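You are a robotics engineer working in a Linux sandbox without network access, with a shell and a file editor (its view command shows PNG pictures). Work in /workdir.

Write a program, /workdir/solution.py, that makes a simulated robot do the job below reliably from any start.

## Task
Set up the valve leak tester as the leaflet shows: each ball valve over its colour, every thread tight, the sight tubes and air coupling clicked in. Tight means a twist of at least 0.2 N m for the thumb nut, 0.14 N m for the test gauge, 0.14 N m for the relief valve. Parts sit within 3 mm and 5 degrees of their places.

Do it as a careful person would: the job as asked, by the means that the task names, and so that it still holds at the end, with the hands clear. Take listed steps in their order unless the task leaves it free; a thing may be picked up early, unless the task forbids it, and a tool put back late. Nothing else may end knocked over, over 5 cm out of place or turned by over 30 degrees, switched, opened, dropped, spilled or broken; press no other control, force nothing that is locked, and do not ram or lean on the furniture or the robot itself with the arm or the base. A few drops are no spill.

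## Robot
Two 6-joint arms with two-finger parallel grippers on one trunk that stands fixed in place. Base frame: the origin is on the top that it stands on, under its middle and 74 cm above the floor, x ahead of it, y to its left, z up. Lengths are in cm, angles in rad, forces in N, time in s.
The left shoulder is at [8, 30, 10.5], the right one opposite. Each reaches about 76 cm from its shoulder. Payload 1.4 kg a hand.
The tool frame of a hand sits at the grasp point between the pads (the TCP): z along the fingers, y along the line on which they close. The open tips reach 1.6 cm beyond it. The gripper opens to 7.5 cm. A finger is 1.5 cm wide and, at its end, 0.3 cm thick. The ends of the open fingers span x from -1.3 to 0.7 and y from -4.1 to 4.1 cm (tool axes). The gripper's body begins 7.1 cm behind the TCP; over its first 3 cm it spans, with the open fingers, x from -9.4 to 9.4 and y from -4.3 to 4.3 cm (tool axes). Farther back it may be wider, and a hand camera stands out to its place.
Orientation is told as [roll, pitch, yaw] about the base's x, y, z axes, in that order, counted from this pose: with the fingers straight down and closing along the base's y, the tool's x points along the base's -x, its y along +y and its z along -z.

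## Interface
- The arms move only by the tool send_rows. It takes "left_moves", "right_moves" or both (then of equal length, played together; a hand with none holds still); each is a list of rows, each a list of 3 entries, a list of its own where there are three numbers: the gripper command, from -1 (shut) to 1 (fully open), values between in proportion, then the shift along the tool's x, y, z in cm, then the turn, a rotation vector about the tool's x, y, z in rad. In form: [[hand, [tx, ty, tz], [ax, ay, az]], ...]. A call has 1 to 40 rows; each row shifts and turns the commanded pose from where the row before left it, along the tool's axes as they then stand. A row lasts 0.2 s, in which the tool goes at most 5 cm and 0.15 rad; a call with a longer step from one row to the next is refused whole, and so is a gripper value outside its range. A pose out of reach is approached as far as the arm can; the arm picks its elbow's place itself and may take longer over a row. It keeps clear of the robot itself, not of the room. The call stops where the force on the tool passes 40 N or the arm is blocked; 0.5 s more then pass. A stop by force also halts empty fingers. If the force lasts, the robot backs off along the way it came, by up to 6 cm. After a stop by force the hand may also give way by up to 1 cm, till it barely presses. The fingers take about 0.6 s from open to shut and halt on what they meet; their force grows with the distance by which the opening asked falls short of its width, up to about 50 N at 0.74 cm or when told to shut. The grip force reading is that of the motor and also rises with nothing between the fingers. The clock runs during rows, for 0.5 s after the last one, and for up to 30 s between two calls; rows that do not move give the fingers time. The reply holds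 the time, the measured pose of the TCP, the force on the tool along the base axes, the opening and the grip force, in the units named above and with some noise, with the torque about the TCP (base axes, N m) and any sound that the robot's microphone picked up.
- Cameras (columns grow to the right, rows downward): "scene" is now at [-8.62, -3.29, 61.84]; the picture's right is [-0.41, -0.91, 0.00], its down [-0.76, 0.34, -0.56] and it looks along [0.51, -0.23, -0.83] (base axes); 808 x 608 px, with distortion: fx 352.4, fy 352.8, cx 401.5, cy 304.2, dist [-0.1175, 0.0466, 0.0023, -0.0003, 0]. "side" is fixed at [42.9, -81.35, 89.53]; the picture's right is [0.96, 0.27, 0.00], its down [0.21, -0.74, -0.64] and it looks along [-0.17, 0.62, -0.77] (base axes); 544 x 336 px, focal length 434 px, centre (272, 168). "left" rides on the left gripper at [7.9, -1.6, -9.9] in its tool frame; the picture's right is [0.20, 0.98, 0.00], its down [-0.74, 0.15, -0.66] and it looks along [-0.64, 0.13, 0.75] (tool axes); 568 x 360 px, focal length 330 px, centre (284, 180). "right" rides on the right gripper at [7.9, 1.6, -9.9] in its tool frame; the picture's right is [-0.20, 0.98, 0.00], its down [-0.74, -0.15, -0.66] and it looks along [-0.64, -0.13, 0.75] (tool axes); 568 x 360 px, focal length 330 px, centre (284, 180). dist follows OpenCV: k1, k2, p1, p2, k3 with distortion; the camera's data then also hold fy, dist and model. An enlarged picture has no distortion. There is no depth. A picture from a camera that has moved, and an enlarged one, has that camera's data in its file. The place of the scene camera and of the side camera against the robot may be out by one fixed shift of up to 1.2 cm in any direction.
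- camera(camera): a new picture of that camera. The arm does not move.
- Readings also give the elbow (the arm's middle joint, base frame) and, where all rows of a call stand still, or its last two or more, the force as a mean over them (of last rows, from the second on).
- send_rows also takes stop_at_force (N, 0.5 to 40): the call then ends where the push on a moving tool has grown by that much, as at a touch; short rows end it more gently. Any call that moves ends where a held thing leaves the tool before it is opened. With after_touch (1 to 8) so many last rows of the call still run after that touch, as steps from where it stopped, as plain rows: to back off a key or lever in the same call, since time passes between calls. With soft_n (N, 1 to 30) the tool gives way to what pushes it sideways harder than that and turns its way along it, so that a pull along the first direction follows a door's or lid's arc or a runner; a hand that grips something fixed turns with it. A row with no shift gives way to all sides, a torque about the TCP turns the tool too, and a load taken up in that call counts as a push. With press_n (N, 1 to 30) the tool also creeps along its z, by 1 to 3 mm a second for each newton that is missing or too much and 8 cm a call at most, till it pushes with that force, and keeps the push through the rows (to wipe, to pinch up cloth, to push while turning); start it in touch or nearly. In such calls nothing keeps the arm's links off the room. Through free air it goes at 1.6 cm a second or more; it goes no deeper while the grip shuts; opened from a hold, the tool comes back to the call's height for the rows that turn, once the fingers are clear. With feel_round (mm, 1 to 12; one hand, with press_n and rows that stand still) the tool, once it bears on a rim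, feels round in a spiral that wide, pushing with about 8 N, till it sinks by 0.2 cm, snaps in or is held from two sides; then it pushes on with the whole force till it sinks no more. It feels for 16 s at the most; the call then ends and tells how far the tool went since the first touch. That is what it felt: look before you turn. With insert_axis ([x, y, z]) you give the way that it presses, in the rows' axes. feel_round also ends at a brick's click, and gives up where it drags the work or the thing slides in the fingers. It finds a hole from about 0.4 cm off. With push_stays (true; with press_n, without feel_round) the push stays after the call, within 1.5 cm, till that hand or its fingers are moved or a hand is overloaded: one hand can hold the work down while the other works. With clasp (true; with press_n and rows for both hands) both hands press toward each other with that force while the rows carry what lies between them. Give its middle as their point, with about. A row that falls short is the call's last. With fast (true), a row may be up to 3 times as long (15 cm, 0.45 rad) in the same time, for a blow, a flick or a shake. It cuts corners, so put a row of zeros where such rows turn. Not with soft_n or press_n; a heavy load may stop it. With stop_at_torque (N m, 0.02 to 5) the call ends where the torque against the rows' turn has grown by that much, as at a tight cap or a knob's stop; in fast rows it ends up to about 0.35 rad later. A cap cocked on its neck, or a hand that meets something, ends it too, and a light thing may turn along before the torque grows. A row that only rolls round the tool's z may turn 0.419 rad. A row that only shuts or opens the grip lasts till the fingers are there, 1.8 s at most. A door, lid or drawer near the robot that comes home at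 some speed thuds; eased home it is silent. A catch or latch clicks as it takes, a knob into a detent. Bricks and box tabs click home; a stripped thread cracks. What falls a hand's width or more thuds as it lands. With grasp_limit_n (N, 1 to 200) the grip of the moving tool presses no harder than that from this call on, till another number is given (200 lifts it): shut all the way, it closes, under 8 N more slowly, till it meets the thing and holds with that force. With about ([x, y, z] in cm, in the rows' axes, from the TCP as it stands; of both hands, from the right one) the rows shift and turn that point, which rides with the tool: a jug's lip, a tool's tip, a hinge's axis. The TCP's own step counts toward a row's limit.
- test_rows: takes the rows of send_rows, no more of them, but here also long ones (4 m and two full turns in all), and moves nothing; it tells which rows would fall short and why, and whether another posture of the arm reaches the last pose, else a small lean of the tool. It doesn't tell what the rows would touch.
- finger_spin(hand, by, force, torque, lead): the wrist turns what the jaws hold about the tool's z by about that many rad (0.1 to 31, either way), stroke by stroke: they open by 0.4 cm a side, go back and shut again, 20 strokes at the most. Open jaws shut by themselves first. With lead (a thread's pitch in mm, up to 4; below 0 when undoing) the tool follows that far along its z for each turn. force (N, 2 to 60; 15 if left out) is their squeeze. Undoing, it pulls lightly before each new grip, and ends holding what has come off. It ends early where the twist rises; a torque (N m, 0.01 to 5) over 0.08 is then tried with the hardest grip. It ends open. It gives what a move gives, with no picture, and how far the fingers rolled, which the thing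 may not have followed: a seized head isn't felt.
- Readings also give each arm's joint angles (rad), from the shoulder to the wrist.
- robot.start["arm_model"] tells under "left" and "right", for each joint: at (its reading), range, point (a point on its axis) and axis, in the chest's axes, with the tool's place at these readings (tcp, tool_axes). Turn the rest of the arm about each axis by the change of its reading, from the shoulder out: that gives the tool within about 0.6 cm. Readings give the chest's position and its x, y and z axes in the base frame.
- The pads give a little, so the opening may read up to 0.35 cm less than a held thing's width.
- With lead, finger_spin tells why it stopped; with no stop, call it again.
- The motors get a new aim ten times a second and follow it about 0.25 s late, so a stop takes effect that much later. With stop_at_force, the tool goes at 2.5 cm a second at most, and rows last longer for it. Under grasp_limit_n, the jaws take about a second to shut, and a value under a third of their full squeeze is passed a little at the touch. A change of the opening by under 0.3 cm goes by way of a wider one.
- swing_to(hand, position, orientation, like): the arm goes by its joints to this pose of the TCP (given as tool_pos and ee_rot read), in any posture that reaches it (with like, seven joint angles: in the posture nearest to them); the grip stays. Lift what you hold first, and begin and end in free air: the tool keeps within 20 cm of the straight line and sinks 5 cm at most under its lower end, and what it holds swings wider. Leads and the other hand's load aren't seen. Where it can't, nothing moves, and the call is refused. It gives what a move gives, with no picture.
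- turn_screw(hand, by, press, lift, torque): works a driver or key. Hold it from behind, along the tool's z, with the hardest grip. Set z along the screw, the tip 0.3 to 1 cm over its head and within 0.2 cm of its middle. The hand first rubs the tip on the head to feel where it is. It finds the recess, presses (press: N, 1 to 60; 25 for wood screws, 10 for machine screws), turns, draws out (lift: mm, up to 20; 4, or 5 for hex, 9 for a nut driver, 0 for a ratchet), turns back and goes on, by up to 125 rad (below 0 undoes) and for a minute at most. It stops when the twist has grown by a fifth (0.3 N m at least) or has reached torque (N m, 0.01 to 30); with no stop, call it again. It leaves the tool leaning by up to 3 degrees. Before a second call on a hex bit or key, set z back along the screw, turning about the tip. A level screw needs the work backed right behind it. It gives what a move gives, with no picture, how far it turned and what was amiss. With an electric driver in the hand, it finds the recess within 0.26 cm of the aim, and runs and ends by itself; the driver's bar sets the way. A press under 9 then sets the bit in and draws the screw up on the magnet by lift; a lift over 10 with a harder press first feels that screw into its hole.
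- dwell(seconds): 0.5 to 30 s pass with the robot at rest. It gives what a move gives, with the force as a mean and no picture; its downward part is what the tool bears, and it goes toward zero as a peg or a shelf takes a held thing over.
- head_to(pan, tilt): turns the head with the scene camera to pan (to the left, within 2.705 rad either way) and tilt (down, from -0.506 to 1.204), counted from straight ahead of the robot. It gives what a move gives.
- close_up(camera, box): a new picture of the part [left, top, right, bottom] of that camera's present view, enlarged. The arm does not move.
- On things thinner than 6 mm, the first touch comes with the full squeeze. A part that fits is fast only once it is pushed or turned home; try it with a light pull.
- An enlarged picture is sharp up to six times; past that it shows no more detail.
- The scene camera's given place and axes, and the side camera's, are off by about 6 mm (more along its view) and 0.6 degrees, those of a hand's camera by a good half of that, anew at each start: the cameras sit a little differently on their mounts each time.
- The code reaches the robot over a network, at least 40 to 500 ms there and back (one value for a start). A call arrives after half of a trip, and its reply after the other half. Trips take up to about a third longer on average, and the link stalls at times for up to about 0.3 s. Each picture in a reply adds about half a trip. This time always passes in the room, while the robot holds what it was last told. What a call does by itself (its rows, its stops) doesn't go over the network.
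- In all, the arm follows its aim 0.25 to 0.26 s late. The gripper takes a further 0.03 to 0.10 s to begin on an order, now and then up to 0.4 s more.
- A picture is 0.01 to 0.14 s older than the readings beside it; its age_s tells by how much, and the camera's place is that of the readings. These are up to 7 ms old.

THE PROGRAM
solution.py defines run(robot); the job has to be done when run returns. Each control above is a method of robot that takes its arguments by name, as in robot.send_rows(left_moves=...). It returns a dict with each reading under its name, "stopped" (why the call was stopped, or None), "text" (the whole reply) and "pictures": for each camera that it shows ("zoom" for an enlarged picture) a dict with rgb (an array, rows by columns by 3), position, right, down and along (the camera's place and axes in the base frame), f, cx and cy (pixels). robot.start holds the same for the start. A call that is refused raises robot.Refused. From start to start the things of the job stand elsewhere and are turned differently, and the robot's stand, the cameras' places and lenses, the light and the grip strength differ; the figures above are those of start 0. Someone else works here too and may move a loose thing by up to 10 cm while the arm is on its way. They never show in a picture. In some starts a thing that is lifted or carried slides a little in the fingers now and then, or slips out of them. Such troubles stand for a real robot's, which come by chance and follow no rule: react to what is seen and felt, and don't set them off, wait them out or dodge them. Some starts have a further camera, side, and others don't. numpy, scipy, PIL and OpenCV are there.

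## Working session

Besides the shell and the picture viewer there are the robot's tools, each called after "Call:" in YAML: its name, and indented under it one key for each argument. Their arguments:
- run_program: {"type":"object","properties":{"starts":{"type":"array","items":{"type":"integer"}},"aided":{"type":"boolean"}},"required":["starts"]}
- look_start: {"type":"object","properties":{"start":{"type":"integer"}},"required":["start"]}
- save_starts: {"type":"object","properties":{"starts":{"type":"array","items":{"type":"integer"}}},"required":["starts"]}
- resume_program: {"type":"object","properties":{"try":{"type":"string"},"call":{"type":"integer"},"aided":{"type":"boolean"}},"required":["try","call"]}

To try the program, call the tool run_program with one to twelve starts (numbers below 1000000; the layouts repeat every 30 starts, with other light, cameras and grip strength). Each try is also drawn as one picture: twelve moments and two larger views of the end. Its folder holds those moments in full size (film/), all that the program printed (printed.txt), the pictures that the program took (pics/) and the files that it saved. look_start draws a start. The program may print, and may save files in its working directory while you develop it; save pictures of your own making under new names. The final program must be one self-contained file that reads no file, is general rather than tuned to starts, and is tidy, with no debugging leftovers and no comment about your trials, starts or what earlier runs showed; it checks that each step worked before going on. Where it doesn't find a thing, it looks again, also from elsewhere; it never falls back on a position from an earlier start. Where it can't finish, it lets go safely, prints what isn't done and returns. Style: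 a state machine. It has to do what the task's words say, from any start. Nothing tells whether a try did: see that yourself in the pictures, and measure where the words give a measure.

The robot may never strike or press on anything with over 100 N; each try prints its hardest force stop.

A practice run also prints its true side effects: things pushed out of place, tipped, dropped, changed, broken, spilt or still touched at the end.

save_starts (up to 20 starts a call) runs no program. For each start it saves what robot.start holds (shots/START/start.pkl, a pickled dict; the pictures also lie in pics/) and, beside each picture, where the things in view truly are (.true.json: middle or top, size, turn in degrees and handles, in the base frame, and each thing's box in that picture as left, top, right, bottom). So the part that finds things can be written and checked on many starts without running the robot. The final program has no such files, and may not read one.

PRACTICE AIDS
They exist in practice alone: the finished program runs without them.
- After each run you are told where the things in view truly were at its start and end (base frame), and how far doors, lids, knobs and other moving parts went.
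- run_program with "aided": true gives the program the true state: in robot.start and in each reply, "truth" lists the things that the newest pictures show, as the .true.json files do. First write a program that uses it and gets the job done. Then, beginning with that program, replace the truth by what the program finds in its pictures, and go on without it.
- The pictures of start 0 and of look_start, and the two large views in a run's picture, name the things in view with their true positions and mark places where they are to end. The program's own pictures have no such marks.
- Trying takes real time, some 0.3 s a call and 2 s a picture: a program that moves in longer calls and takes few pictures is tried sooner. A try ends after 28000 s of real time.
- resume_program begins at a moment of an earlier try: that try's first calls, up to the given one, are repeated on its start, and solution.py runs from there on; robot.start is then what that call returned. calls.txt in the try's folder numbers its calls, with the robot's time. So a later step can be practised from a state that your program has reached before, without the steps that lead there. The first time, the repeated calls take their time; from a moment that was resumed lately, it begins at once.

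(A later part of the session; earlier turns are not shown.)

```bash
cd /workdir; cat src/g_job.py
```

```text
# ---------------------------------------------------------------- the bench

POCKETS = [(x, y) for x in (-4.6, 0, 4.6) for y in (-2.3, 2.3)]
SQUARES = np.array([(x + .65, -2.83, -.9) for x in HOLES])


@dataclass(eq=False)
class Kind:
    """A kind of part and how it is handled; heights are counted from the shoulder on which it sits."""
    model: object
    width: float            # between the fingers
    tips: float             # height of the fingertips
    top: float
    lead_in: float          # height over its seat at which it first touches
    rest: float = 0.        # height over its seat at which it comes to rest, not yet screwed or clicked in
    squeeze: float = 30.
    spare: float = .7       # gap to each open finger
    weight: float = 0.
    pitch: float = 0.
    twist: float = 0.       # N m that count as tight
    clicks: bool = False

    @property
    def opening(self):
        return self.width + 2 * self.spare


KINDS = {'valve': Kind(lambda: valve_shape(ANY_VALVE), 1.3, .55, 1.7, 1.7),
         'plate': Kind(plate_shape, 4.4, .15, 1.2, 3., squeeze=60, spare=.5, weight=2.8),
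         'nut': Kind(nut_shape, 2.75, .5, 1.5, 1.75, rest=.7, pitch=.125, twist=.2),
         'gauge': Kind(gauge_shape, 4.2, 1.1, 2.8, 1.05, rest=.28, pitch=.09, twist=.14),
         'relief valve': Kind(relief_shape, 2.6, 1.3, 3.05, 1.05, rest=.28, pitch=.09, twist=.14),
         'coupling': Kind(coupling_shape, 1.7, .7, 2.45, 1.1, rest=.75, clicks=True),
         'tube': Kind(tube_shape, 2.05, 3.2, 5.3, 1.3, rest=.3, spare=.55, clicks=True)}


class Part(Node):
    """A thing that has to go to a seat on the manifold."""

    def __init__(self, world, name, parent, local):
        self.kind = KINDS[name]
        super().__init__(world, name, parent, local, SEATED, self.kind.model())
        self.colour = np.zeros(len(VALVE_COLOURS))


class Bench:
    """What is known of the things on the bench, and the means to look at them."""
    AWAY = np.array([-200, 0, 0])

    def __init__(self, robot):
        self.robot, self.world = robot, World()
        self.mats, self.scene_given = {}, None
        self.scene_camera = Node(self.world, 'scene camera', None, frame(), FIXED)
        self.manifold = Node(self.world, 'manifold', None, frame(self.AWAY + BLOCK_TOP * UP), FIXED, manifold_shape())
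        self.plate = Part(self.world, 'plate', None, frame(self.AWAY + 1.2 * UP))
        self.nuts = [Part(self.world, 'nut', None, frame(self.AWAY)) for _ in STUDS]
        self.trays = [self.new_tray('valve tray', (6.8, 4.4, 2.3), POCKETS, ['valve'] * 6),
                      self.new_tray('tube tray', (6.8, 4.4, 1.6), POCKETS, ['tube'] * 6),
                      self.new_tray('fitting tray', (6.6, 1.7, 1.7), [(-5, 0), (0, 0), (5, 0)],
                                    ['relief valve', 'gauge', 'coupling'])]
        self.parts = [node for node in self.world.nodes if isinstance(node, Part)]
        self.strip = np.zeros((6, len(VALVE_COLOURS)))
        view = self.view_of('scene', robot.start['pictures']['scene'])
        place = search(view, self.manifold, (30, 0), 55, .6, 36)[0][1][:3, 3]
        self.arm = Arm(robot, 'left' if place[1] > 0 else 'right', self.world)
        self.heading = self.arm.kinematics.bearing(place)
        self.middle = self.arm.kinematics.around(self.heading, 15, 0)
        self.cells = self.middle + np.mgrid[-65:66, -65:66, 0:1].reshape(3, -1).T
        self.seen_bare, self.seen_covered = np.zeros((2, len(self.cells)), bool)
        self.walls = np.zeros((0, 3))

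    def new_tray(self, name, size, pockets, parts):
        tray = Node(self.world, name, None, frame(self.AWAY + size[2] * UP), FIXED, tray_shape(*size, pockets))
        for pocket, part in zip(pockets, parts):
            Part(self.world, part, tray, frame([*pocket, 0]))
        return tray

    def view_of(self, camera, picture, whole=True):
        if whole and camera not in self.mats:
            colour = mat_colour(picture['rgb'])
            if colour is not None:
                self.mats[camera] = colour
        given = View.given_pose(picture)
        if camera == 'scene':
            if self.scene_given is None or np.abs(given - self.scene_given).max() > .02:
                self.scene_given = given
                self.scene_camera.put(None, given, (.8, .8, 1., .01, .01, .01))
            eye = self.scene_camera
        else:
            self.arm.tool.set_joints(self.arm.kinematics.solve(given @ inverse(self.arm.given_mount)), self.arm.sides)
            eye = self.arm.camera
        return View(picture, self.mats.get(camera, self.mats['scene']), eye)

    def look(self, camera=None):
        camera = camera or self.arm.hand
        view = self.view_of(camera, self.robot.camera(camera=camera)['pictures'][camera])
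        if camera == 'scene':
            self.note_cover(view)
        else:
            self.world.fit(view, list(self.arm.fingers.values()), .65)
        return view

    def look_closer(self, view, centre, size):
        """An enlarged picture of what lies within a size around a point."""
        camera = 'scene' if view.eye is self.scene_camera else self.arm.hand
        depth = apply(inverse(view.eye.pose()), centre)[2]
        half = np.minimum(view.size / view.size[0] * max(size * view.focal / depth, view.size[0] / 6), view.size) / 2
        middle = np.clip(view.project(centre), half, view.size - half)
        box = [int(value) for value in (*(middle - half), *(middle + half))]
        return self.view_of(camera, self.robot.close_up(camera=camera, box=box)['pictures']['zoom'], whole=False)

    def shown(self, view, points):
        return view.contains(view.project(points)) & unhidden(self.world.screens(view.eye), view.eye.place(), points)

    def note_cover(self, view):
        """Notes where the scene camera sees the bare mat and where something else."""
        shown = self.shown(view, self.cells)
        bare = view.colour_at(view.project(self.cells[shown]), MAT) > .3
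        self.seen_bare[shown] |= bare
        self.seen_covered[shown] |= ~bare

    def raise_walls(self):
        """Whatever covers the mat and is no known thing is taken to be as tall as a bin."""
        known = [node for node in self.world.nodes if node.shape and node.name != 'forearm']
        foreign = self.seen_covered & ~self.seen_bare & (norm(self.cells - self.arm.kinematics.base * [1, 1, 0]) > 14)
        foreign &= unhidden([(node.shape, inverse(node.pose())) for node in known], self.scene_camera.place(), self.cells)
        grid = cv2.morphologyEx(foreign.reshape(131, 131).astype(np.uint8), cv2.MORPH_OPEN, np.ones((7, 7)))
        cells = self.cells[grid.ravel() > 0]
        cells = cells[(cells[:, :2].round() % 2 == 0).all(1)]
        self.walls = np.vstack([cells + height * UP for height in (3, 8, 12)])

    def obstacles(self, skip=()):
        return np.vstack([apply(node.pose(), node.shape.bumps) for node in self.world.nodes
                          if node.shape and node.parent is not self.arm.tool and node not in skip])

    def fit(self, view, thing, least=.6, anew=False):
        """Fits a thing and what sits on it, and notes the colours that show."""
        match = self.world.fit(view, thing.family(), least, anew=anew)
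        if match and thing is self.manifold:
            self.read_strip(view)
        for valve in thing.family() if match else ():
            if valve.name == 'valve':
                pixels = self.world.sights(view, [valve])[0].spot_pixels()[0]
                valve.colour += [view.colour_at(pixels, colour).sum() / 16 for colour in VALVE_COLOURS]
        return match

    def read_strip(self, view):
        pose, eye = self.manifold.pose(), view.eye.place()
        for square, votes in zip(SQUARES, self.strip):
            points = apply(pose, square + np.mgrid[-1:2, 0:1, -1:2].reshape(3, -1).T * .25)
            fineness = unit(points[4] - eye) @ pose[:3, 1] * view.focal / norm(points[4] - eye)
            if fineness > 4 and self.shown(view, points).all():
                votes += [view.colour_at(view.project(points), colour).mean() for colour in VALVE_COLOURS]

    def spot(self, view, thing):
        """Searches a view for a loose thing and confirms it by its edges."""
        before, small = thing.local, thing.name == 'nut'
        for member in thing.family():
            member.colour = np.zeros(len(VALVE_COLOURS))
        others = np.array([apply(part.pose(), 1.5 * UP) for part in self.parts if part not in thing.family()])
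        thing.put(None, shifted(before, self.AWAY), FIXED)
        for score, pose in search(view, thing, self.middle, 55, .3 if small else .4, 1 if small else 72):
            ray = unit(apply(pose, 1.5 * UP) - view.eye.place())
            if score < .6 or small and norm(np.cross(others - view.eye.place(), ray)).min() < 2.2:
                continue
            thing.put(None, pose, ROUGHLY_PLACED)
            if self.world.sights(view, [thing])[0].share < (.6 if thing is self.manifold else .8 if thing is self.plate else .4):
                continue
            size = 2.6 * norm(thing.shape.spots[:, :2]).max() + 7
            close = self.look_closer(view, pose[:3, 3], size) if view.eye is self.scene_camera else view
            if thing is self.manifold:
                ways, matches = [pose, pose @ frame(axes=rot_z(PI))], []
                for way in ways:
                    thing.put(None, way, ROUGHLY_PLACED)
                    matches.append(self.world.fit(close, [thing], keep=False))
                thing.put(None, ways[np.argmax(matches)], ROUGHLY_PLACED)
            if self.fit(close, thing, .68, anew=True):
                return True
        thing.put(None, before, ROUGHLY_PLACED)
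        return False


# ---------------------------------------------------------------- ways and grips

YAWS = np.radians(np.arange(-110, 111, 10))
TILTS = (0, .15, -.15, .3, -.3, .45, -.45, .6, -.6, .75, .9)


class Planner:
    """Chooses poses that keep the wide gripper clear of the robot and of the things."""

    def __init__(self, bench):
        self.bench, self.arm, self.kinematics = bench, bench.arm, bench.arm.kinematics

    def awkwardness(self, pose, opening, points):
        """A cost for standing here: high near the robot, near other things and near the joints' ends."""
        arm, walls = self.arm, self.bench.walls
        margin = self.kinematics.margin(arm.tool.joints_for(pose, np.zeros(6)))
        if margin < arm.JOINT_MARGIN + .01:
            return np.inf
        cost = 10 * max(.2 - margin, 0) + 4 * max(2.5 - arm.robot_gap(pose, opening), 0) ** 2
        points, walls = (some[norm(some[:, :2] - pose[:2, 3]) < 16] for some in (points, walls))
        if len(points):
            cost += 20 * max(.6 - arm.finger_gap(pose, opening, points), 0)
            cost += 8 * max(1.5 - arm.body_gap(pose, opening, np.c_[points, np.zeros(len(points))]), 0) ** 2
        if len(walls):
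            cost += max(1.5 - arm.body_gap(pose, opening, np.c_[walls, np.ones(len(walls))]), 0)
        return cost

    def stances(self, part, pose):
        """The poses that are the same to a part as this one, each with a cost."""
        if part.name == 'plate':
            return [(0, pose)]
        return [(.4 * abs(yaw), frame(pose[:3, 3], rot_z(self.kinematics.bearing(pose[:3, 3]) + yaw))) for yaw in YAWS]

    @staticmethod
    def grip(kind, tilt=0., offset=0., turn=0.):
        """The tool's pose in the frame of the part that it holds."""
        axes = rot_z(turn) @ rot_y(-tilt) @ FINGERS_DOWN
        height = kind.tips + .5 * abs(np.sin(tilt)) + .5 * np.cos(tilt)
        return frame(np.array([offset, 0, height]) - (FINGERTIP - .5) * axes[:, 2], axes)

    def best_stance(self, part, pose, grip, points, rise):
        best = (np.inf, None)
        for cost, stance in sorted(self.stances(part, pose), key=lambda option: option[0]):
            if cost < best[0]:
                cost += self.awkwardness(stance @ grip, part.kind.opening, points)
            if cost < best[0]:
                cost += .5 * self.awkwardness(shifted(stance @ grip, rise * UP), part.kind.opening, points)
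            if cost < best[0]:
                best = (cost, stance)
        return best

    def best_grip(self, part, seat):
        """A grip that serves both for taking and for placing a part, and the stance for taking it."""
        kind, points = part.kind, self.bench.obstacles(skip=[part])
        ways = product(TILTS, (0, -1, 1, -2, 2), (0, PI)) if part.name == 'plate' else product(TILTS, [0], [0])
        rise, best = max(kind.top - kind.tips, kind.lead_in) + .5, (np.inf, None, None)
        for cost, way in sorted((6 * abs(way[0]) + way[1] ** 2, way) for way in ways):
            if cost < best[0]:
                grip = self.grip(kind, *way)
                taking, stance = self.best_stance(part, part.pose(), grip, points, kind.top - kind.tips + .8)
                cost += taking + self.best_stance(part, seat, grip, points, rise)[0]
                if cost < best[0]:
                    best = (cost, grip, stance)
        if best[0] == np.inf:
            raise Setback(f'the {part.name} is out of reach')
        return best[1:]

    def round_part(self, part, yaw):
        """The tool's pose for turning an upright part, at a yaw from the outward direction."""
        place = part.place() + .1 * UP
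        return frame(place, rot_z(self.kinematics.bearing(place) + yaw)) @ self.grip(part.kind)

    def stroke(self, part):
        """The first and the last yaw of the longest free clockwise turn round a part."""
        yaws, points = np.linspace(1.9, -1.9, 39), self.bench.obstacles(skip=[part])
        costs = np.array([self.awkwardness(self.round_part(part, yaw), part.kind.opening, points) for yaw in yaws])
        for allowed in (2, 5, 9, 14):
            runs = np.flatnonzero(np.diff(np.r_[0, costs < allowed, 0])).reshape(-1, 2)
            first, last = max(runs, key=np.diff, default=(0, 0))
            if last - first > 10:
                return yaws[first], yaws[last - 1]
        raise Setback(f'there is no room to turn the {part.name}')

    def vantage(self, points, facing=UP, yaw=0., width=FULL_OPENING):
        """A pose, with about this yaw, from which the hand's camera sees most of these points well."""
        arm, kinematics, options = self.arm, self.kinematics, []
        bearings = kinematics.bearing(points.mean(0)) + np.linspace(-1.4, 1.4, 15)
        for bearing, distance, height, turn in product(bearings, range(12, 43, 5), (10.5, 14.5), YAWS[1::2]):
            pose = kinematics.pose(kinematics.around(bearing, distance, height), turn)
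            camera = pose @ arm.camera.local
            seen, rays = apply(inverse(camera), points), camera[:3, 3] - points
            inside = (np.abs(seen[:, 0]) < .78 * seen[:, 2]) & (np.abs(seen[:, 1] + .08 * seen[:, 2]) < .4 * seen[:, 2])
            worth = inside * np.sqrt((16 * rays @ facing / norm(rays) ** 2).clip(0, 1))
            options.append((20 * (1 - worth.mean()) + 2 * abs(turn - yaw), pose, worth))
        obstacles, best = self.bench.obstacles(), (np.inf, None)
        for cost, pose, worth in sorted(options, key=lambda option: option[0]):
            if cost < best[0]:
                base = Balls(arm.balls(kinematics.solve(pose))[0])
                cost += 20 * (worth * base.hides(apply(pose, arm.camera.local[:3, 3]), points)).mean()
                best = min(best, (cost + 3 * self.awkwardness(pose, width, obstacles), pose), key=lambda option: option[0])
        return best[1]

    def travel(self, pose, width=None, speed=1.):
        """Up, across at a height that clears everything on the way, and down."""
        arm, kinematics = self.arm, self.kinematics
        start, carried = arm.planned, [node for node in self.bench.parts if node.parent is arm.tool]
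        ends = [(kinematics.bearing(end[:3, 3]), kinematics.distance(end[:3, 3])) for end in (start, pose)]
        track = np.array([kinematics.around(*polar, 0) for polar in np.linspace(*ends, 20)])
        points = self.bench.obstacles()
        near = norm(points[:, None, :2] - track[:, :2]).min(1) < (18 if self.bench.plate in carried else 6)
        hanging = max([FINGERTIP] + [part.local[2, 3] + min(part.kind.lead_in, 1.7) for part in carried])
        height = points[near, 2].max(initial=2) + 1.2 + hanging
        if start[2, 3] < height - .3:
            arm.plan_line(shifted(start, (height - start[2, 3]) * UP), speed, lean=True)
        arm.width = arm.width if width is None else width
        over = arm.leaned(shifted(pose, max(height - pose[2, 3], 0) * UP))
        arm.plan(self.way_across(arm.planned, over), speed)
        if over[2, 3] > pose[2, 3] + .01:
            arm.plan([arm.leaned(between(shifted(pose, (over[2, 3] - pose[2, 3]) * UP), pose, share))
                      for share in (.25, .5, .75)] + [pose], .7 * speed)
        arm.go()

    def way_across(self, start, end):
        """Poses on a curve round the arm's base, bulging out or in where the hand would near the robot."""
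        arm, kinematics = self.arm, self.kinematics
        first, last = kinematics.solve(start), kinematics.solve(end)
        count = int(np.abs(last - first).max() / .12) + 2
        opening = max(arm.width, arm.read('opening'))

        def gap(pose):
            own = arm.robot_gap(pose, opening)
            if self.bench.plate.parent is not arm.tool:
                return own
            rim = apply(pose @ self.bench.plate.local, self.bench.plate.shape.bumps)[:, :2]
            return min(own, norm(rim - kinematics.base[:2]).min() - 5.5, norm(rim).min() - 6)
        wanted = min(gap(start), gap(end), 2.)
        ways = []
        for bulge in (0, 3, -3, 6, -6, 9):
            poses = []
            for share in np.arange(1, count) / count:
                pose = kinematics.forward(first + share * (last - first))
                pose[2, 3] = start[2, 3] + share * (end[2, 3] - start[2, 3])
                outward = rot_z(kinematics.bearing(pose[:3, 3]))[:, 0]
                poses.append(arm.leaned(shifted(pose, bulge * min(4 * share, 4 - 4 * share, 1) * outward)))
            ways.append((min(gap(pose) for pose in poses), poses))
            if ways[-1][0] > wanted - .3:
                break
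        return max(ways, key=lambda way: way[0])[1] + [end]
```

```bash
cd /workdir; cat src/h_job.py
```

```text
# ---------------------------------------------------------------- the job

PLATE_TOP = FLANGE + PLATE_THICKNESS
WASHER = .09


class Seat:
    """A place on the manifold and the part that goes there."""

    def __init__(self, label, name, *place):
        self.label, self.name, self.local = label, name, frame(place)
        self.part = None


class Job:
    """The state machine.  Each state does one thing, checks it and returns the next state."""
    SETBACKS_PER_STEP = 8

    def __init__(self, robot):
        self.bench = Bench(robot)
        self.robot, self.arm, self.world = robot, self.bench.arm, self.bench.world
        self.planner = Planner(self.bench)
        self.valve_seats = [Seat(f'ball valve {i + 1}', 'valve', x, 0, 0) for i, x in enumerate(HOLES)]
        left, right = (Seat(f'thumb nut {i + 1}', 'nut', x, 0, PLATE_TOP) for i, x in enumerate(STUDS))
        gauge, relief = (Seat(name, name, *PORTS[name], WASHER) for name in ('gauge', 'relief valve'))
        clicked = [Seat('air coupling', 'coupling', *PORTS['coupling'], 0)]
        clicked += [Seat(f'sight tube {i + 1}', 'tube', x, 0, PLATE_TOP) for i, x in enumerate(HOLES)]
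        # The plate rocks on the valves, so both nuts come down on it before either is tightened.
        self.steps = [(self.survey, None),
                      *[(self.place, seat) for seat in self.valve_seats],
                      (self.place, Seat('clamp plate', 'plate', 0, 0, FLANGE)),
                      *[(state, seat) for seat in (left, right) for state in (self.place, self.run_down)],
                      (self.tighten, right), (self.tighten, left),
                      *[(state, seat) for seat in (gauge, relief) for state in (self.place, self.run_down, self.tighten)],
                      *[(self.place, seat) for seat in clicked],
                      (self.park, None)]
        self.setbacks, self.stance, self.idle_twists = 0, None, []

    @property
    def seat(self):
        return self.steps[0][1]

    @property
    def part(self):
        return self.seat.part

    def run(self):
        state = self.survey
        while state:
            try:
                state = state()
            except (Setback, self.robot.Refused) as trouble:
                print(f'Setback: {trouble}.')
                self.setbacks += 1
                if state == self.give_up:
                    break
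                state = self.recover if self.setbacks < self.SETBACKS_PER_STEP else self.give_up
        for state, seat in self.steps:
            print('Not done:', state.__name__.replace('_', ' '), seat.label if seat else '')
        if not self.steps:
            print('The leak tester is set up.')

    def next_step(self):
        self.steps.pop(0)
        self.setbacks = 0
        return self.steps[0][0] if self.steps else None

    # ------------------------------------------------------------ looking

    def lookouts(self):
        """Pauses where the arm stands, and then at one place after the other round its base."""
        arm, kinematics = self.arm, self.arm.kinematics
        yield
        for turn in (1, -1, 0, 1.6, -1.6, .5, -.5):
            pose = kinematics.pose(kinematics.around(self.bench.heading + turn * kinematics.side, 22, 15))
            if self.planner.awkwardness(pose, arm.width, self.bench.obstacles()) < 4:
                self.planner.travel(pose)
                yield

    def find(self, things):
        for _ in self.lookouts():
            for camera in (self.arm.hand, 'scene'):
                view = self.bench.look(camera)
                things = [thing for thing in things if not self.bench.spot(view, thing)]
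                if not things:
                    return
        raise Setback(f'the {things[0].name} is not to be seen')

    def see_manifold(self, points, facing=UP, yaw=0., width=FULL_OPENING):
        bench, pose = self.bench, self.bench.manifold.pose()
        self.planner.travel(self.planner.vantage(apply(pose, points), pose[:3, :3] @ facing, yaw, width), width)
        view = bench.look()
        return bench.fit(view, bench.manifold, .65) or bench.spot(view, bench.manifold)

    def calibrate(self):
        points = self.bench.manifold.shape.spots[:, :3]
        views = ((points, 0, 7.5), (points[points[:, 0] < 3], 1.4, 4.5), (points[points[:, 0] > -3], -1.4, 2.))
        if sum(bool(self.see_manifold(some, UP, yaw, width)) for some, yaw, width in views) < 2:
            raise Setback('the hand camera does not see the manifold')

    def read_colours(self):
        for yaw in (0, 1.5, -1.5, .7, -.7):
            unread = self.bench.strip.max(1) < .7
            if unread.any():
                self.see_manifold(SQUARES[unread], np.array([0, -1., 0]), yaw)
        if (self.bench.strip.max(1) < .4).sum() > 1:
            raise Setback('the colours on the manifold cannot be read')

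    def still_there(self):
        """Looks whether the loose part stands where it was, and refines its place."""
        owner = self.part.parent or self.part
        owner.loosen((.1, .1, 0, 0, 0, .01))
        view = self.bench.look()
        return self.bench.fit(view, owner, .62) and self.world.rate(view, [self.part])[0] > .5

    def look_at_held(self):
        """Measures how the part sits in the fingers, where it may have slid, and where its seat is."""
        view, part = self.bench.look(), self.part
        long = part.name == 'plate'
        part.loosen((.03, .01, .03, .005, .01, .003 * long))
        steady, covariance = self.world.fit(view, [part], keep=False), self.world.covariance.copy()
        part.loosen((.5, .02, .5, .02, .2, .02 * long))
        if self.world.fit(view, [part], keep=False) < steady + .04:
            self.world.covariance = covariance
        seen = self.world.fit(view, [part])
        self.bench.fit(view, self.bench.manifold)
        if not seen:
            raise Setback(f'the {part.name} is not seen in the fingers')

    def seated_height(self):
        """Measures how high the part stands over its seat."""
        view, part = self.bench.look(), self.part
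        self.bench.fit(view, self.bench.manifold) or self.world.fit(view, [part])
        offset = part.local[:3, 3] - self.seat.local[:3, 3]
        if self.world.rate(view, [part])[0] < .5 or norm(offset[:2]) > .25 or lean_of(part.local) > .07:
            raise Setback(f'the {part.name} is not on its seat')
        return offset[2]

    # ------------------------------------------------------------ small moves

    def seat_pose(self):
        return self.bench.manifold.pose() @ self.seat.local

    def tool_over_seat(self, height):
        """The tool's pose that stands the held part upright at a height over its seat."""
        return shifted(self.seat_pose() @ self.stance, height * UP) @ inverse(self.part.local)

    def height(self):
        return (self.part.place() - self.seat_pose()[:3, 3])[2]

    def bring_to(self, height, free=False):
        self.arm.plan_line(self.tool_over_seat(height), .3)
        self.arm.go(free)

    def push(self, force):
        self.arm.plan_load(force - self.part.kind.weight, 3)
        self.arm.go(free=False)

    def rise(self, by):
        self.arm.plan_line(shifted(self.arm.pose(), by * UP), .6, lean=True)
        self.arm.go()

    def holding(self):
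        kind = self.part.kind
        return self.arm.width == 0 and kind.width - .45 < self.arm.read('opening') < kind.width + .25

    def grasp(self, squeeze):
        self.arm.set_width(0, grasp_limit_n=squeeze)
        if not self.holding():
            raise Setback(f'the fingers missed the {self.part.name}')

    def reach_round(self, yaw):
        """Brings the open fingers down round the seated part."""
        arm, kind = self.arm, self.part.kind
        pose = self.planner.round_part(self.part, yaw)
        self.planner.travel(arm.leaned(shifted(pose, (kind.top - kind.tips + .8) * UP)), kind.opening)
        self.seated_height()
        arm.plan_line(self.planner.round_part(self.part, yaw), .5, lean=True)
        arm.go()

    def turn(self, start, end):
        yaws = np.linspace(start, end, int(abs(end - start) / .1) + 2)[1:]
        self.arm.plan([self.planner.round_part(self.part, yaw) for yaw in yaws])
        self.arm.go(free=self.arm.width > 0)
        return self.arm.read('moment')[2]

    # ------------------------------------------------------------ states

    def survey(self):
        bench = self.bench
        missing = [bench.manifold, bench.plate, *bench.trays, *bench.nuts]
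        for _ in self.lookouts():
            view = bench.look('scene')
            missing = [thing for thing in missing if not bench.spot(view, thing)]
            if bench.manifold not in missing:
                break
        else:
            raise Setback('the manifold is not to be seen')
        bench.raise_walls()
        self.calibrate()
        if missing:
            self.find(missing)
            bench.raise_walls()
        self.read_colours()
        return self.next_step

    def choose(self):
        """The loose part for this seat: the valve of its colour, else the one that lies nearest."""
        loose = [part for part in self.bench.parts if part.name == self.seat.name and part.parent is not self.bench.manifold]
        loose.sort(key=lambda part: norm(part.place() - self.seat_pose()[:3, 3]))
        if self.seat.name != 'valve':
            return loose[0]
        squares = self.bench.strip[self.valve_seats.index(self.seat):] + .02
        valves = np.array([valve.colour for valve in loose]) + .02
        alike = (squares / squares.sum(1, keepdims=True)) @ (valves / valves.sum(1, keepdims=True)).T
        return loose[linear_sum_assignment(alike.round(1), maximize=True)[1][0]]

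    def place(self):
        """Chooses a part and takes the open hand over it."""
        self.seat.part = part = self.choose()
        kind = part.kind
        if part.name == 'plate' and part.pose()[:3, 0] @ self.seat_pose()[:3, 0] < 0:
            part.local = part.local @ frame(axes=rot_z(PI))
        self.grip, stance = self.planner.best_grip(part, self.seat_pose())
        part.local = part.local @ inverse(part.pose()) @ stance
        self.planner.travel(shifted(part.pose() @ self.grip, (kind.top - kind.tips + .8) * UP), kind.opening)
        if not self.still_there():
            return self.look_for
        return self.pick_up if self.choose().colour.argmax() == part.colour.argmax() else self.place

    def pick_up(self):
        arm, part, kind = self.arm, self.part, self.part.kind
        arm.plan_line(shifted(part.pose() @ self.grip, (kind.top - kind.tips + .3) * UP), .5)
        arm.plan_line(part.pose() @ self.grip, .5)
        arm.go()
        if not self.still_there():
            raise Setback(f'the {part.name} has moved')
        arm.settle(part.pose() @ self.grip, .2)
        self.grasp(kind.squeeze)
        local = inverse(arm.pose()) @ part.pose()
        local[1, 3] = 0
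        part.put(arm.tool, local, (.1, .03, .08, .015, .03, .015 * (part.name == 'plate')))
        arm.load_point = local[:3, 3]
        arm.plan_load(-kind.weight, 2)
        self.rise(min(kind.lead_in, 1.7) + .8)
        self.look_at_held()
        return self.carry

    def carry(self):
        arm, part, kind = self.arm, self.part, self.part.kind
        cost, stance = self.planner.best_stance(part, self.seat_pose(), inverse(part.local), self.bench.obstacles(),
                                                kind.lead_in + .5)
        if cost == np.inf:
            raise Setback(f'the {part.name} sits askew in the fingers')
        self.stance = inverse(self.seat_pose()) @ stance
        self.planner.travel(arm.leaned(self.tool_over_seat(kind.lead_in + 1.2)), speed=.6 if kind.weight else 1)
        self.look_at_held()
        self.bring_to(kind.lead_in + .45, free=True)
        self.look_at_held()
        arm.settle(self.tool_over_seat(kind.lead_in + .3), point=part.local[:3, 3])
        return self.insert

    def insert(self):
        """Lowers the part by short steps, so that the soft arm pushes only gently where it catches."""
        kind, pushes = self.part.kind, [8, 4]
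        self.arm.snapped = False
        while self.height() > kind.rest + .15:
            before = self.height()
            self.bring_to(max(before - .8, kind.rest - .2))
            if kind.weight:
                self.look_at_held()
            if lean_of(self.part.pose()) > (.04 if kind.weight else .12):
                raise Setback(f'the {self.part.name} has caught on an edge')
            if self.height() > before - .1:
                if not pushes:
                    raise Setback(f'the {self.part.name} does not go in')
                self.push(pushes.pop())
        return self.click if kind.clicks else self.let_go

    def click(self):
        for force in (7, 13, 19, 25):
            if not self.arm.snapped:
                self.push(force)
        home = self.height() < .35
        self.push(-2)
        self.bring_to(.5)
        if not home or self.height() > .42:
            raise Setback(f'the {self.part.name} has not clicked in')
        self.arm.plan_load(0, 1)
        self.bring_to(.1)
        return self.let_go

    def let_go(self):
        arm, part, kind = self.arm, self.part, self.part.kind
        if arm.load:
            self.push(kind.weight)
        arm.set_width(kind.opening)
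        rest = kind.rest if kind.pitch else 0
        part.put(self.bench.manifold, shifted(self.seat.local @ self.stance, rest * UP), (.1, .1, .15, .02, .02, 0))
        self.rise(kind.top - kind.tips + 1)
        if self.seated_height() > rest + .25:
            raise Setback(f'the {part.name} stands too high')
        return self.next_step

    def run_down(self):
        """Spins the part down its thread, stroke by stroke, until it all but touches."""
        arm, part, kind = self.arm, self.part, self.part.kind
        first, last = self.planner.stroke(part)
        self.reach_round(first)
        for _ in range(int(2 * kind.rest / kind.pitch * 2 * PI / (first - last)) + 3):
            angle = min((self.seated_height() - .01) / kind.pitch * 2 * PI, first - last)
            if angle < .6:
                return self.next_step
            self.grasp(14)
            self.idle_twists.append(self.turn(first, first - angle))
            arm.set_width(kind.opening)
            part.local[2, 3] -= angle / (2 * PI) * kind.pitch
            part.loosen((0, 0, .03, 0, 0, 0))
            self.turn(first - angle, first)
        raise Setback(f'the {part.name} does not take its thread')

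    def tighten(self):
        """Turns on in small steps until the twist, beyond the joints' friction, is twice what is asked."""
        arm, kind = self.arm, self.part.kind
        friction = np.median(self.idle_twists)
        first, last = self.planner.stroke(self.part)
        self.reach_round(first)
        for _ in range(int(16 / (first - last)) + 1):
            self.grasp(200)
            yaw, twist = first, .1
            while yaw > last and twist < 2 * kind.twist:
                step = min(.07 if twist > .06 else .25, yaw - last + .01)
                twist, yaw = self.turn(yaw, yaw - step) - friction, yaw - step
            arm.set_width(kind.opening)
            if twist >= 2 * kind.twist:
                break
            self.turn(yaw, first)
        self.rise(kind.top - kind.tips + 1)
        self.part.loosen((0, 0, .1, 0, 0, 0))
        if self.seated_height() > .15 or twist < 2 * kind.twist:
            raise Setback(f'the {self.part.name} does not come tight')
        return self.next_step

    def look_for(self):
        self.find([self.part.parent or self.part])
        raise Setback(f'the {self.part.name} was not where it had been seen')

    def recover(self):
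        """Gets the hand clear and takes the step up again where that is possible."""
        arm, part = self.arm, self.seat and self.part
        arm.rows = []
        arm.aim_known = False
        arm.take(self.robot.dwell(seconds=.5))
        if part and part.parent is arm.tool:
            if not self.holding():
                raise NotImplementedError('dropped')
            arm.load = -part.kind.weight
            self.rise(max(part.kind.lead_in + 1.2 - self.height(), .5))
            self.look_at_held()
            return self.carry
        arm.load = 0
        if part:
            arm.set_width(part.kind.opening)
            self.rise(3)
            if part.parent is self.bench.manifold and self.steps[0][0] == self.place:
                raise NotImplementedError('badly seated')
        return self.steps[0][0]

    def park(self):
        for _ in zip(range(2), self.lookouts()):
            pass
        return self.next_step

    def give_up(self):
        self.arm.set_width(FULL_OPENING)


def run(robot):
    Job(robot).run()
```

```bash
cd /workdir; cat src/b_shape.py src/c_models.py src/d_view.py
```

```text
# ---------------------------------------------------------------- models of the things

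MAT, GREY, BLACK, ORANGE, GREEN, BLUE, RED, BRASS, ANY_VALVE = range(9)
VALVE_COLOURS = {BLACK: 'black', ORANGE: 'orange', GREEN: 'green'}


def ring(radius, height, centre=(0, 0), count=24):
    angle = (np.arange(count) + .5) * 2 * PI / count
    outward = np.c_[np.cos(angle), np.sin(angle), np.zeros(count)]
    return outward * radius + [*centre, height], outward


class Shape:
    """Edges, coloured spots and solids of one rigid thing, in its own frame."""

    def __init__(self):
        self.edges = np.zeros((0, 9))     # point, direction, side from which it shows
        self.spots = np.zeros((0, 7))     # point, side from which it shows, colour
        self.walls = []                   # cylinders whose outline shows: x, y, radius, bottom, top
        self.drums = []                   # cylinders that hide what lies behind
        self.bumps = np.zeros((0, 3))     # points that the gripper has to keep away from
        self.blocks = []                  # convex solids, as planes

    def add_edges(self, points, direction, side=(0, 0, 0)):
        self.edges = np.vstack([self.edges, np.hstack(np.broadcast_arrays(points, direction, side))])
        self.bumps = np.vstack([self.bumps, points[::2]])

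    def add_spots(self, points, colour, side=UP):
        points, side = np.broadcast_arrays(np.atleast_2d(points), side)
        self.spots = np.vstack([self.spots, np.c_[points, side, np.full(len(points), colour)]])

    def line(self, start, end, count, trim=.4):
        start, end = np.array(start, float), np.array(end, float)
        along = trim + (np.arange(count) + .5) / count * (norm(end - start) - 2 * trim)
        self.add_edges(start + along[:, None] * unit(end - start), unit(end - start))

    def outline(self, corners, height, counts, trim=.4):
        for start, end, count in zip(corners, corners[1:] + corners[:1], counts):
            self.line([*start, height], [*end, height], count, trim)

    def circle(self, radius, height, centre=(0, 0), count=20, facing=0):
        points, outward = ring(radius, height, centre, count)
        self.add_edges(points, np.cross(UP, outward), outward * facing)

    def solid(self, corners):
        planes = np.unique(np.round(ConvexHull(corners).equations, 5), axis=0)
        self.blocks.append(planes + [0, 0, 0, .03])

    def box(self, xs, ys, zs):
        self.solid([(x, y, z) for x in xs for y in ys for z in zs])

    def slab(self, half_length, half_width, bottom, top, counts, trim):
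        corners = [(-half_length, -half_width), (half_length, -half_width),
                   (half_length, half_width), (-half_length, half_width)]
        self.outline(corners, top, counts * 2, trim)
        self.box((-half_length, half_length), (-half_width, half_width), (bottom, top))

    def drum(self, radius, bottom, top, colour=None, centre=(0, 0), count=24, solid=True, rims=(1, 0)):
        """A cylinder; of each rim the near half (1), far half (-1), all (0) or nothing (None) shows."""
        self.walls.append((*centre, radius, bottom, top))
        self.bumps = np.vstack([self.bumps] + [ring(radius, height, centre, 10)[0] for height in np.arange(top, bottom, -1)])
        if solid:
            self.drums.append((*centre, radius - .03, bottom + .02, top - .02))
        for height, facing in zip((bottom, top), rims):
            if facing is not None:
                self.circle(radius, height, centre, count, facing)
        if colour is not None:
            points, outward = ring(radius, (bottom + top) / 2, centre, 12)
            self.add_spots(points, colour, outward)

    def face(self, radius, height, colour, centre=(0, 0), count=10):
        self.add_spots(ring(radius, height, centre, count)[0], colour)

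    def edges_from(self, eye):
        """All edges as seen from a point, with the outlines of the cylinders."""
        edges = [self.edges]
        for x, y, radius, bottom, top in self.walls:
            to_eye = eye[:2] - [x, y]
            spread = np.arccos(min(1., radius / (norm(to_eye) + 1e-9)))
            count = 1 if top - bottom < .55 else 5
            heights = bottom + (np.arange(count) + 1) / (count + 1) * (top - bottom)
            for angle in np.arctan2(to_eye[1], to_eye[0]) + np.array([-spread, spread]):
                edges.append([[x + radius * np.cos(angle), y + radius * np.sin(angle), z, 0, 0, 1, 0, 0, 0]
                              for z in heights])
        return np.vstack(edges)

    def hides(self, eye, points):
        """Which of the points lie behind this shape, seen from the eye."""
        rays = points - eye + 1e-9
        hidden = np.zeros(len(points), bool)
        for planes in self.blocks:
            slope = rays @ planes[:, :3].T
            reach = -(planes[:, :3] @ eye + planes[:, 3]) / slope
            hidden |= np.where(slope < 0, reach, 0).max(1).clip(0) < np.where(slope > 0, reach, 1).min(1).clip(None, 1)
        for x, y, radius, bottom, top in self.drums:
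            offset, square = eye[:2] - [x, y], (rays[:, :2] ** 2).sum(1)
            middle = -(rays[:, :2] @ offset) / square
            half = np.sqrt((middle ** 2 - (offset @ offset - radius ** 2) / square).clip(0))
            levels = (np.array([[bottom], [top]]) - eye[2]) / rays[:, 2]
            hidden |= np.maximum(middle - half, levels.min(0)).clip(0) < np.minimum(middle + half, levels.max(0)).clip(None, 1)
        return hidden


class Balls(Shape):
    """A part of the robot, as far as it hides things: rows of x, y, z and radius."""

    def __init__(self, balls):
        super().__init__()
        self.balls = balls

    def hides(self, eye, points):
        rays, centres = points - eye, self.balls[:, :3] - eye
        shares = (rays @ centres.T / (rays ** 2).sum(1)[:, None]).clip(0, 1)
        return (norm(shares[..., None] * rays[:, None] - centres) < self.balls[:, 3]).any(1)


BLOCK_TOP = 2.8
HOLES = [3.6 * (i - 2.5) for i in range(6)]
STUDS = (-13.8, 13.8)
PORTS = {'gauge': (-7.8, 6.4), 'relief valve': (1.0, 6.4), 'coupling': (8.4, 6.4)}
FLANGE = 0.3
PLATE_THICKNESS = 1.2


def manifold_shape():
    """Origin: on the top face, amid the six holes; x towards the air port, y towards the ports."""
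    shape = Shape()
    shape.outline([(-15.45, -2.82), (15.45, -2.82), (15.45, 2.82), (10.83, 2.82), (10.83, 8.87),
                   (-10.83, 8.87), (-10.83, 2.82), (-15.45, 2.82)], 0, (60, 12, 9, 12, 44, 12, 9, 12))
    shape.outline([(-15.63, -2.97), (15.63, -2.97), (15.63, 9.03), (-15.63, 9.03)], -2.07, (0, 16, 30, 16))
    shape.box((-15.45, 15.45), (-2.82, 2.82), (-BLOCK_TOP, 0))
    shape.box((-10.83, 10.83), (0, 8.87), (-BLOCK_TOP, 0))
    for x in HOLES:
        shape.circle(.64, 0, (x, 0))
    for port in PORTS.values():
        shape.circle(.52, 0, port)
    for x in STUDS:
        shape.drum(.385, 0, 3.0, centre=(x, 0), count=12, rims=(1, None))
        shape.circle(.4, -1.77, (np.sign(x) * 13.46, 6.5), 12)
    shape.add_spots([(x, y, 0) for x in np.linspace(-14.5, 14.5, 9) for y in (-2, 2)], GREY)
    shape.add_spots([(x, y, 0) for x in np.linspace(-10, 10, 7) for y in (4.5, 8)], GREY)
    shape.add_spots([(x, y, -2) for x in (-14.7, 14.7) for y in (5, 8.3)], GREY)
    return shape


def plate_shape():
    """Origin: in the middle of the underside."""
    shape = Shape()
    shape.slab(15.2, 2.2, 0, PLATE_THICKNESS, (50, 8), .7)
    for x in HOLES:
        shape.circle(1.025, PLATE_THICKNESS, (x, 0), 24)
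    for x in STUDS:
        shape.circle(.43, PLATE_THICKNESS, (x, 0), 16)
    shape.add_spots([(x, y, PLATE_THICKNESS) for x in np.linspace(-14.4, 14.4, 9) for y in (-1.5, 1.5)], RED)
    return shape


def tray_shape(half_length, half_width, height, pockets):
    """Origin: in the middle of the top face."""
    shape = Shape()
    shape.slab(half_length, half_width, -height, 0, (26, int(4 * half_width)), .6)
    spots = np.array([(x, y, 0) for x in np.linspace(-1, 1, 7) * (half_length - .45)
                      for y in np.linspace(-1, 1, 5 if half_width > 3 else 2) * (half_width - .4)])
    shape.add_spots([spot for spot in spots if norm(np.array(pockets) - spot[:2]).min() > 1.7], GREY)
    return shape


def valve_shape(colour):
    """The turned parts have their origin on the axis, at the shoulder on which they sit."""
    shape = Shape()
    shape.drum(.58, -1.7, 0, rims=(None, None))
    shape.drum(1.325, 0, .24, count=28, rims=(1, -1))
    shape.drum(.645, .24, 1.58, colour, count=16, rims=(1, None))
    shape.circle(.55, 1.67, count=16, facing=-1)
    shape.circle(.16, 1.67, count=8)
    shape.face(1., .24, colour)
    shape.face(.38, 1.67, colour, count=4)
    return shape


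def nut_shape():
    shape = Shape()
    shape.drum(1.4, .63, 1.5, count=32, rims=(1, None))
    shape.circle(1.38, 1.5, count=32, facing=-1)
    shape.circle(.41, 1.5, count=16)
    shape.face(.88, 1.5, BRASS, count=12)
    return shape


def gauge_shape():
    shape = Shape()
    shape.drum(2.09, .85, 2.8, BLACK, count=40, rims=(1, None))
    shape.circle(2.06, 2.8, count=40, facing=-1)
    shape.circle(1.9, 2.8, count=40)
    shape.face(1.1, 2.8, GREY)
    return shape


def relief_shape():
    shape = Shape()
    shape.drums.append((0, 0, .7, 0, 1.6))
    shape.drum(1.28, 1.57, 2.7, count=32)
    shape.drum(.385, 2.7, 3.02, count=12)
    shape.face(.85, 2.7, BRASS, count=12)
    return shape


def coupling_shape():
    shape = Shape()
    shape.drum(.85, 0, 2.07, count=20)
    shape.drum(.8, 2.12, 2.43, count=20, rims=(None, 0))
    shape.circle(.385, 2.43, count=12)
    shape.face(.58, 2.43, BLUE)
    return shape


def tube_shape():
    shape = Shape()
    shape.drum(1.275, 0, .85, BLUE, count=28, rims=(1, -1))
    shape.drum(1.03, 4.98, 5.28, count=28, solid=False, rims=(1, -1))
    shape.circle(.78, 5.28, count=24, facing=1)
    shape.circle(.78, 4.98, count=24, facing=-1)
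    shape.face(.9, 5.2, BLUE, count=12)
    shape.bumps = np.vstack([shape.bumps] + [ring(1., height, count=10)[0] for height in (2, 3, 4)])
    return shape


def finger_shape(side):
    """In tool axes, y counted from the finger's inner face."""
    def corners(*points):
        return np.array(points) * [1, side, 1]
    tip_out, knee, heel, root = corners((.56, .3, 1.78), (.6, .76, -.92), (.66, 2.47, -5.14), (.66, 2.47, -5.9))
    tip_in, tip_far, slant, back = corners((.56, 0, 1.78), (-.46, 0, 1.78), (-1.7, .02, .5), (-4.81, .22, -3))
    far_out = corners((-.46, .2, 1.78), (-1.7, .4, .5), (-4.81, 1, -3))
    middle_in, root_in = corners((.59, .12, -.92), (.66, .34, -5.9))
    shape = Shape()
    for start, end, count in ((tip_out, knee, 20), (knee, heel, 30), (tip_in, tip_far, 6), (tip_far, slant, 12),
                              (slant, back, 30), (tip_in, root_in, 28)):
        shape.line(start, end, count, .15)
    shape.line(tip_out, tip_in, 3, .07)
    shape.solid([tip_out, knee, middle_in, tip_in, tip_far, slant, *far_out[:2]])
    shape.solid([knee, middle_in, heel, root, root_in, slant, back, *far_out[1:]])
    return shape


# ---------------------------------------------------------------- pictures

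def log_colour(rgb):
    """Per pixel: red against green, blue against green, and the brightest channel, as logarithms."""
    level = np.log(rgb.astype(np.float32) + 6)
    return np.dstack([level[..., 0] - level[..., 1], level[..., 2] - level[..., 1], level.max(2)])


def mat_colour(rgb):
    """The colour of the green bench mat, which serves as this camera's white balance."""
    colours = log_colour(cv2.blur(rgb, (5, 5)))[::3, ::3].reshape(-1, 3)
    greenness = -(colours[:, 0] + colours[:, 1]) / 2
    colours = colours[(greenness > .11) & (greenness < .32) & (colours[:, 2] > 4)]
    if len(colours) < 1500:
        return None
    centre = np.median(colours, 0)
    for _ in range(4):
        spread = norm((colours - centre)[:, :2])
        centre = np.median(colours[spread <= np.percentile(spread, 60)], 0)
    return centre


def ramp(value, zero, one):
    return np.clip((value - zero) / (one - zero), 0, 1)


class View:
    """One picture, freed of distortion, with its colour and edge maps."""

    def __init__(self, picture, mat, eye):
        rgb = picture['rgb']
        self.eye, self.mat = eye, mat
        self.focal = picture['f']
        self.centre = np.array([picture['cx'] - .5, picture['cy'] - .5])
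        if picture.get('dist') is not None:
            ideal = np.array([[self.focal, 0, self.centre[0]], [0, self.focal, self.centre[1]], [0, 0, 1]])
            lens = ideal.copy()
            lens[1, 1] = picture.get('fy', self.focal)
            rgb = cv2.undistort(rgb, lens, np.array(picture['dist'], float), None, ideal)
        self.rgb = rgb
        self.size = np.array(rgb.shape[1::-1])
        self.smooth = cv2.GaussianBlur(np.sqrt(rgb.astype(np.float32) / 255), (0, 0), .7)
        self.colours = self.classify()
        self.edge_maps = None

    @staticmethod
    def given_pose(picture):
        left, _, right = np.linalg.svd(np.array([picture['right'], picture['down'], picture['along']], float).T)
        return frame(picture['position'], left @ right)

    def classify(self):
        red, blue, light = np.moveaxis(log_colour(cv2.GaussianBlur(self.rgb, (0, 0), .8)) - self.mat, 2, 0)
        red, blue = red - .2, blue - .08
        green, tint = -(red + blue) / 2, np.hypot(red, blue)
        maps = {MAT: ramp(np.hypot(red + .2, blue + .08), .16, .08) * ramp(light, -1.2, -.9),
                GREY: ramp(green, .1, .06) * ramp(tint, .3, .2) * ramp(light, -.75, -.5),
                BLACK: ramp(light, -.6, -.85) * ramp(tint, .4, .3),
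                ORANGE: ramp(red, .25, .4) * ramp(blue, -.25, -.4),
                GREEN: ramp(green, .28, .42) * ramp(red, -.25, -.4),
                BLUE: ramp(blue, .15, .35) * ramp(red, .15, 0),
                RED: ramp(red, .35, .6) * ramp(blue, -.45, -.3),
                BRASS: ramp(blue, -.18, -.33) * ramp(red, -.2, -.08) * ramp(red, .45, .3)}
        maps[ANY_VALVE] = np.max([maps[colour] for colour in VALVE_COLOURS], 0)
        return np.array([maps[colour] for colour in sorted(maps)], np.float32)

    def pixels(self, points):
        """Pixels of points that are given in the camera's frame."""
        return points[..., :2] / np.maximum(points[..., 2:], 1e-3) * self.focal + self.centre

    def project(self, points):
        return self.pixels(apply(inverse(self.eye.pose()), points))

    def contains(self, pixels, border=4):
        return ((pixels > border) & (pixels < self.size - 1 - border)).all(-1)

    def colour_at(self, pixels, colours):
        column, row = pixels.round().astype(int).T
        return self.colours[colours, row, column]

    def nearest_edges(self, pixels, normals, spread):
        """For each pixel the offset along its normal to a nearby edge, and a weight of trust."""
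        reach = int(np.ceil(2.5 * spread))
        steps = np.arange(-2 * reach - 2, 2 * reach + 3) * .5
        along = normals[:, ::-1] * [1, -1]
        profile = 0
        for aside in (-1, 0, 1):
            at = (pixels[:, None] + aside * along[:, None] + steps[:, None] * normals[:, None]).astype(np.float32)
            profile = profile + cv2.remap(self.smooth, at[..., 0], at[..., 1], cv2.INTER_LINEAR,
                                          borderMode=cv2.BORDER_REPLICATE) / 3
        slope = profile[:, 2:] - profile[:, :-2]
        strength = np.sqrt(slope.mean(2) ** 2 + 4 * slope.var(2))
        before, here, after = strength[:, :-2], strength[:, 1:-1], strength[:, 2:]
        peak = (here >= before) & (here > after)
        offsets = steps[2:-2] + .25 * peak * (before - after) / np.minimum(before - 2 * here + after, -1e-9)
        weights = peak * here ** 2 / (here ** 2 + .015 ** 2) * np.exp(-.5 * (offsets / spread) ** 2)
        best = np.arange(len(pixels)), weights.argmax(1)
        return offsets[best], weights[best]

    def edge_map(self, direction):
        """How strongly each pixel lies on an edge whose normal has one of eight directions."""
        if self.edge_maps is None:
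            dx, dy = (cv2.Sobel(self.smooth, cv2.CV_32F, *order) / 8 for order in ((1, 0), (0, 1)))
            xx, xy, yy = (dx * dx).mean(2), (dx * dy).mean(2), (dy * dy).mean(2)
            self.edge_maps = []
            for angle in np.arange(8) * PI / 8:
                cos, sin = float(np.cos(angle)), float(np.sin(angle))
                across = (cos * cos * xx + 2 * cos * sin * xy + sin * sin * yy).clip(0)
                edge = (np.sqrt(across) - np.sqrt((xx + yy - across).clip(0))).clip(0)
                self.edge_maps.append(cv2.GaussianBlur(edge / (edge + .01), (0, 0), 1.3))
        return self.edge_maps[direction]

    def best_shift(self, pixels, normals, spots, colours, reach):
        """The shift in the picture at which the given edges and coloured spots match best."""
        def summed(layers, indices, places):
            total = np.zeros((2 * reach + 1,) * 2, np.float32)
            inside = self.contains(places, 0)
            for index in np.unique(indices[inside]):
                layer = np.pad(layers(index), reach)
                for x, y in places[inside & (indices == index)].round().astype(int):
                    total += layer[y:y + 2 * reach + 1, x:x + 2 * reach + 1]
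            return total / max(len(places), 1)
        directions = np.round(np.arctan2(normals[:, 1], normals[:, 0]) / PI * 8).astype(int) % 8
        score = summed(self.edge_map, directions, pixels) + .4 * summed(self.colours.__getitem__, colours, spots)
        row, column = np.unravel_index(score.argmax(), score.shape)
        return np.array([column - reach, row - reach]), score.max()
```

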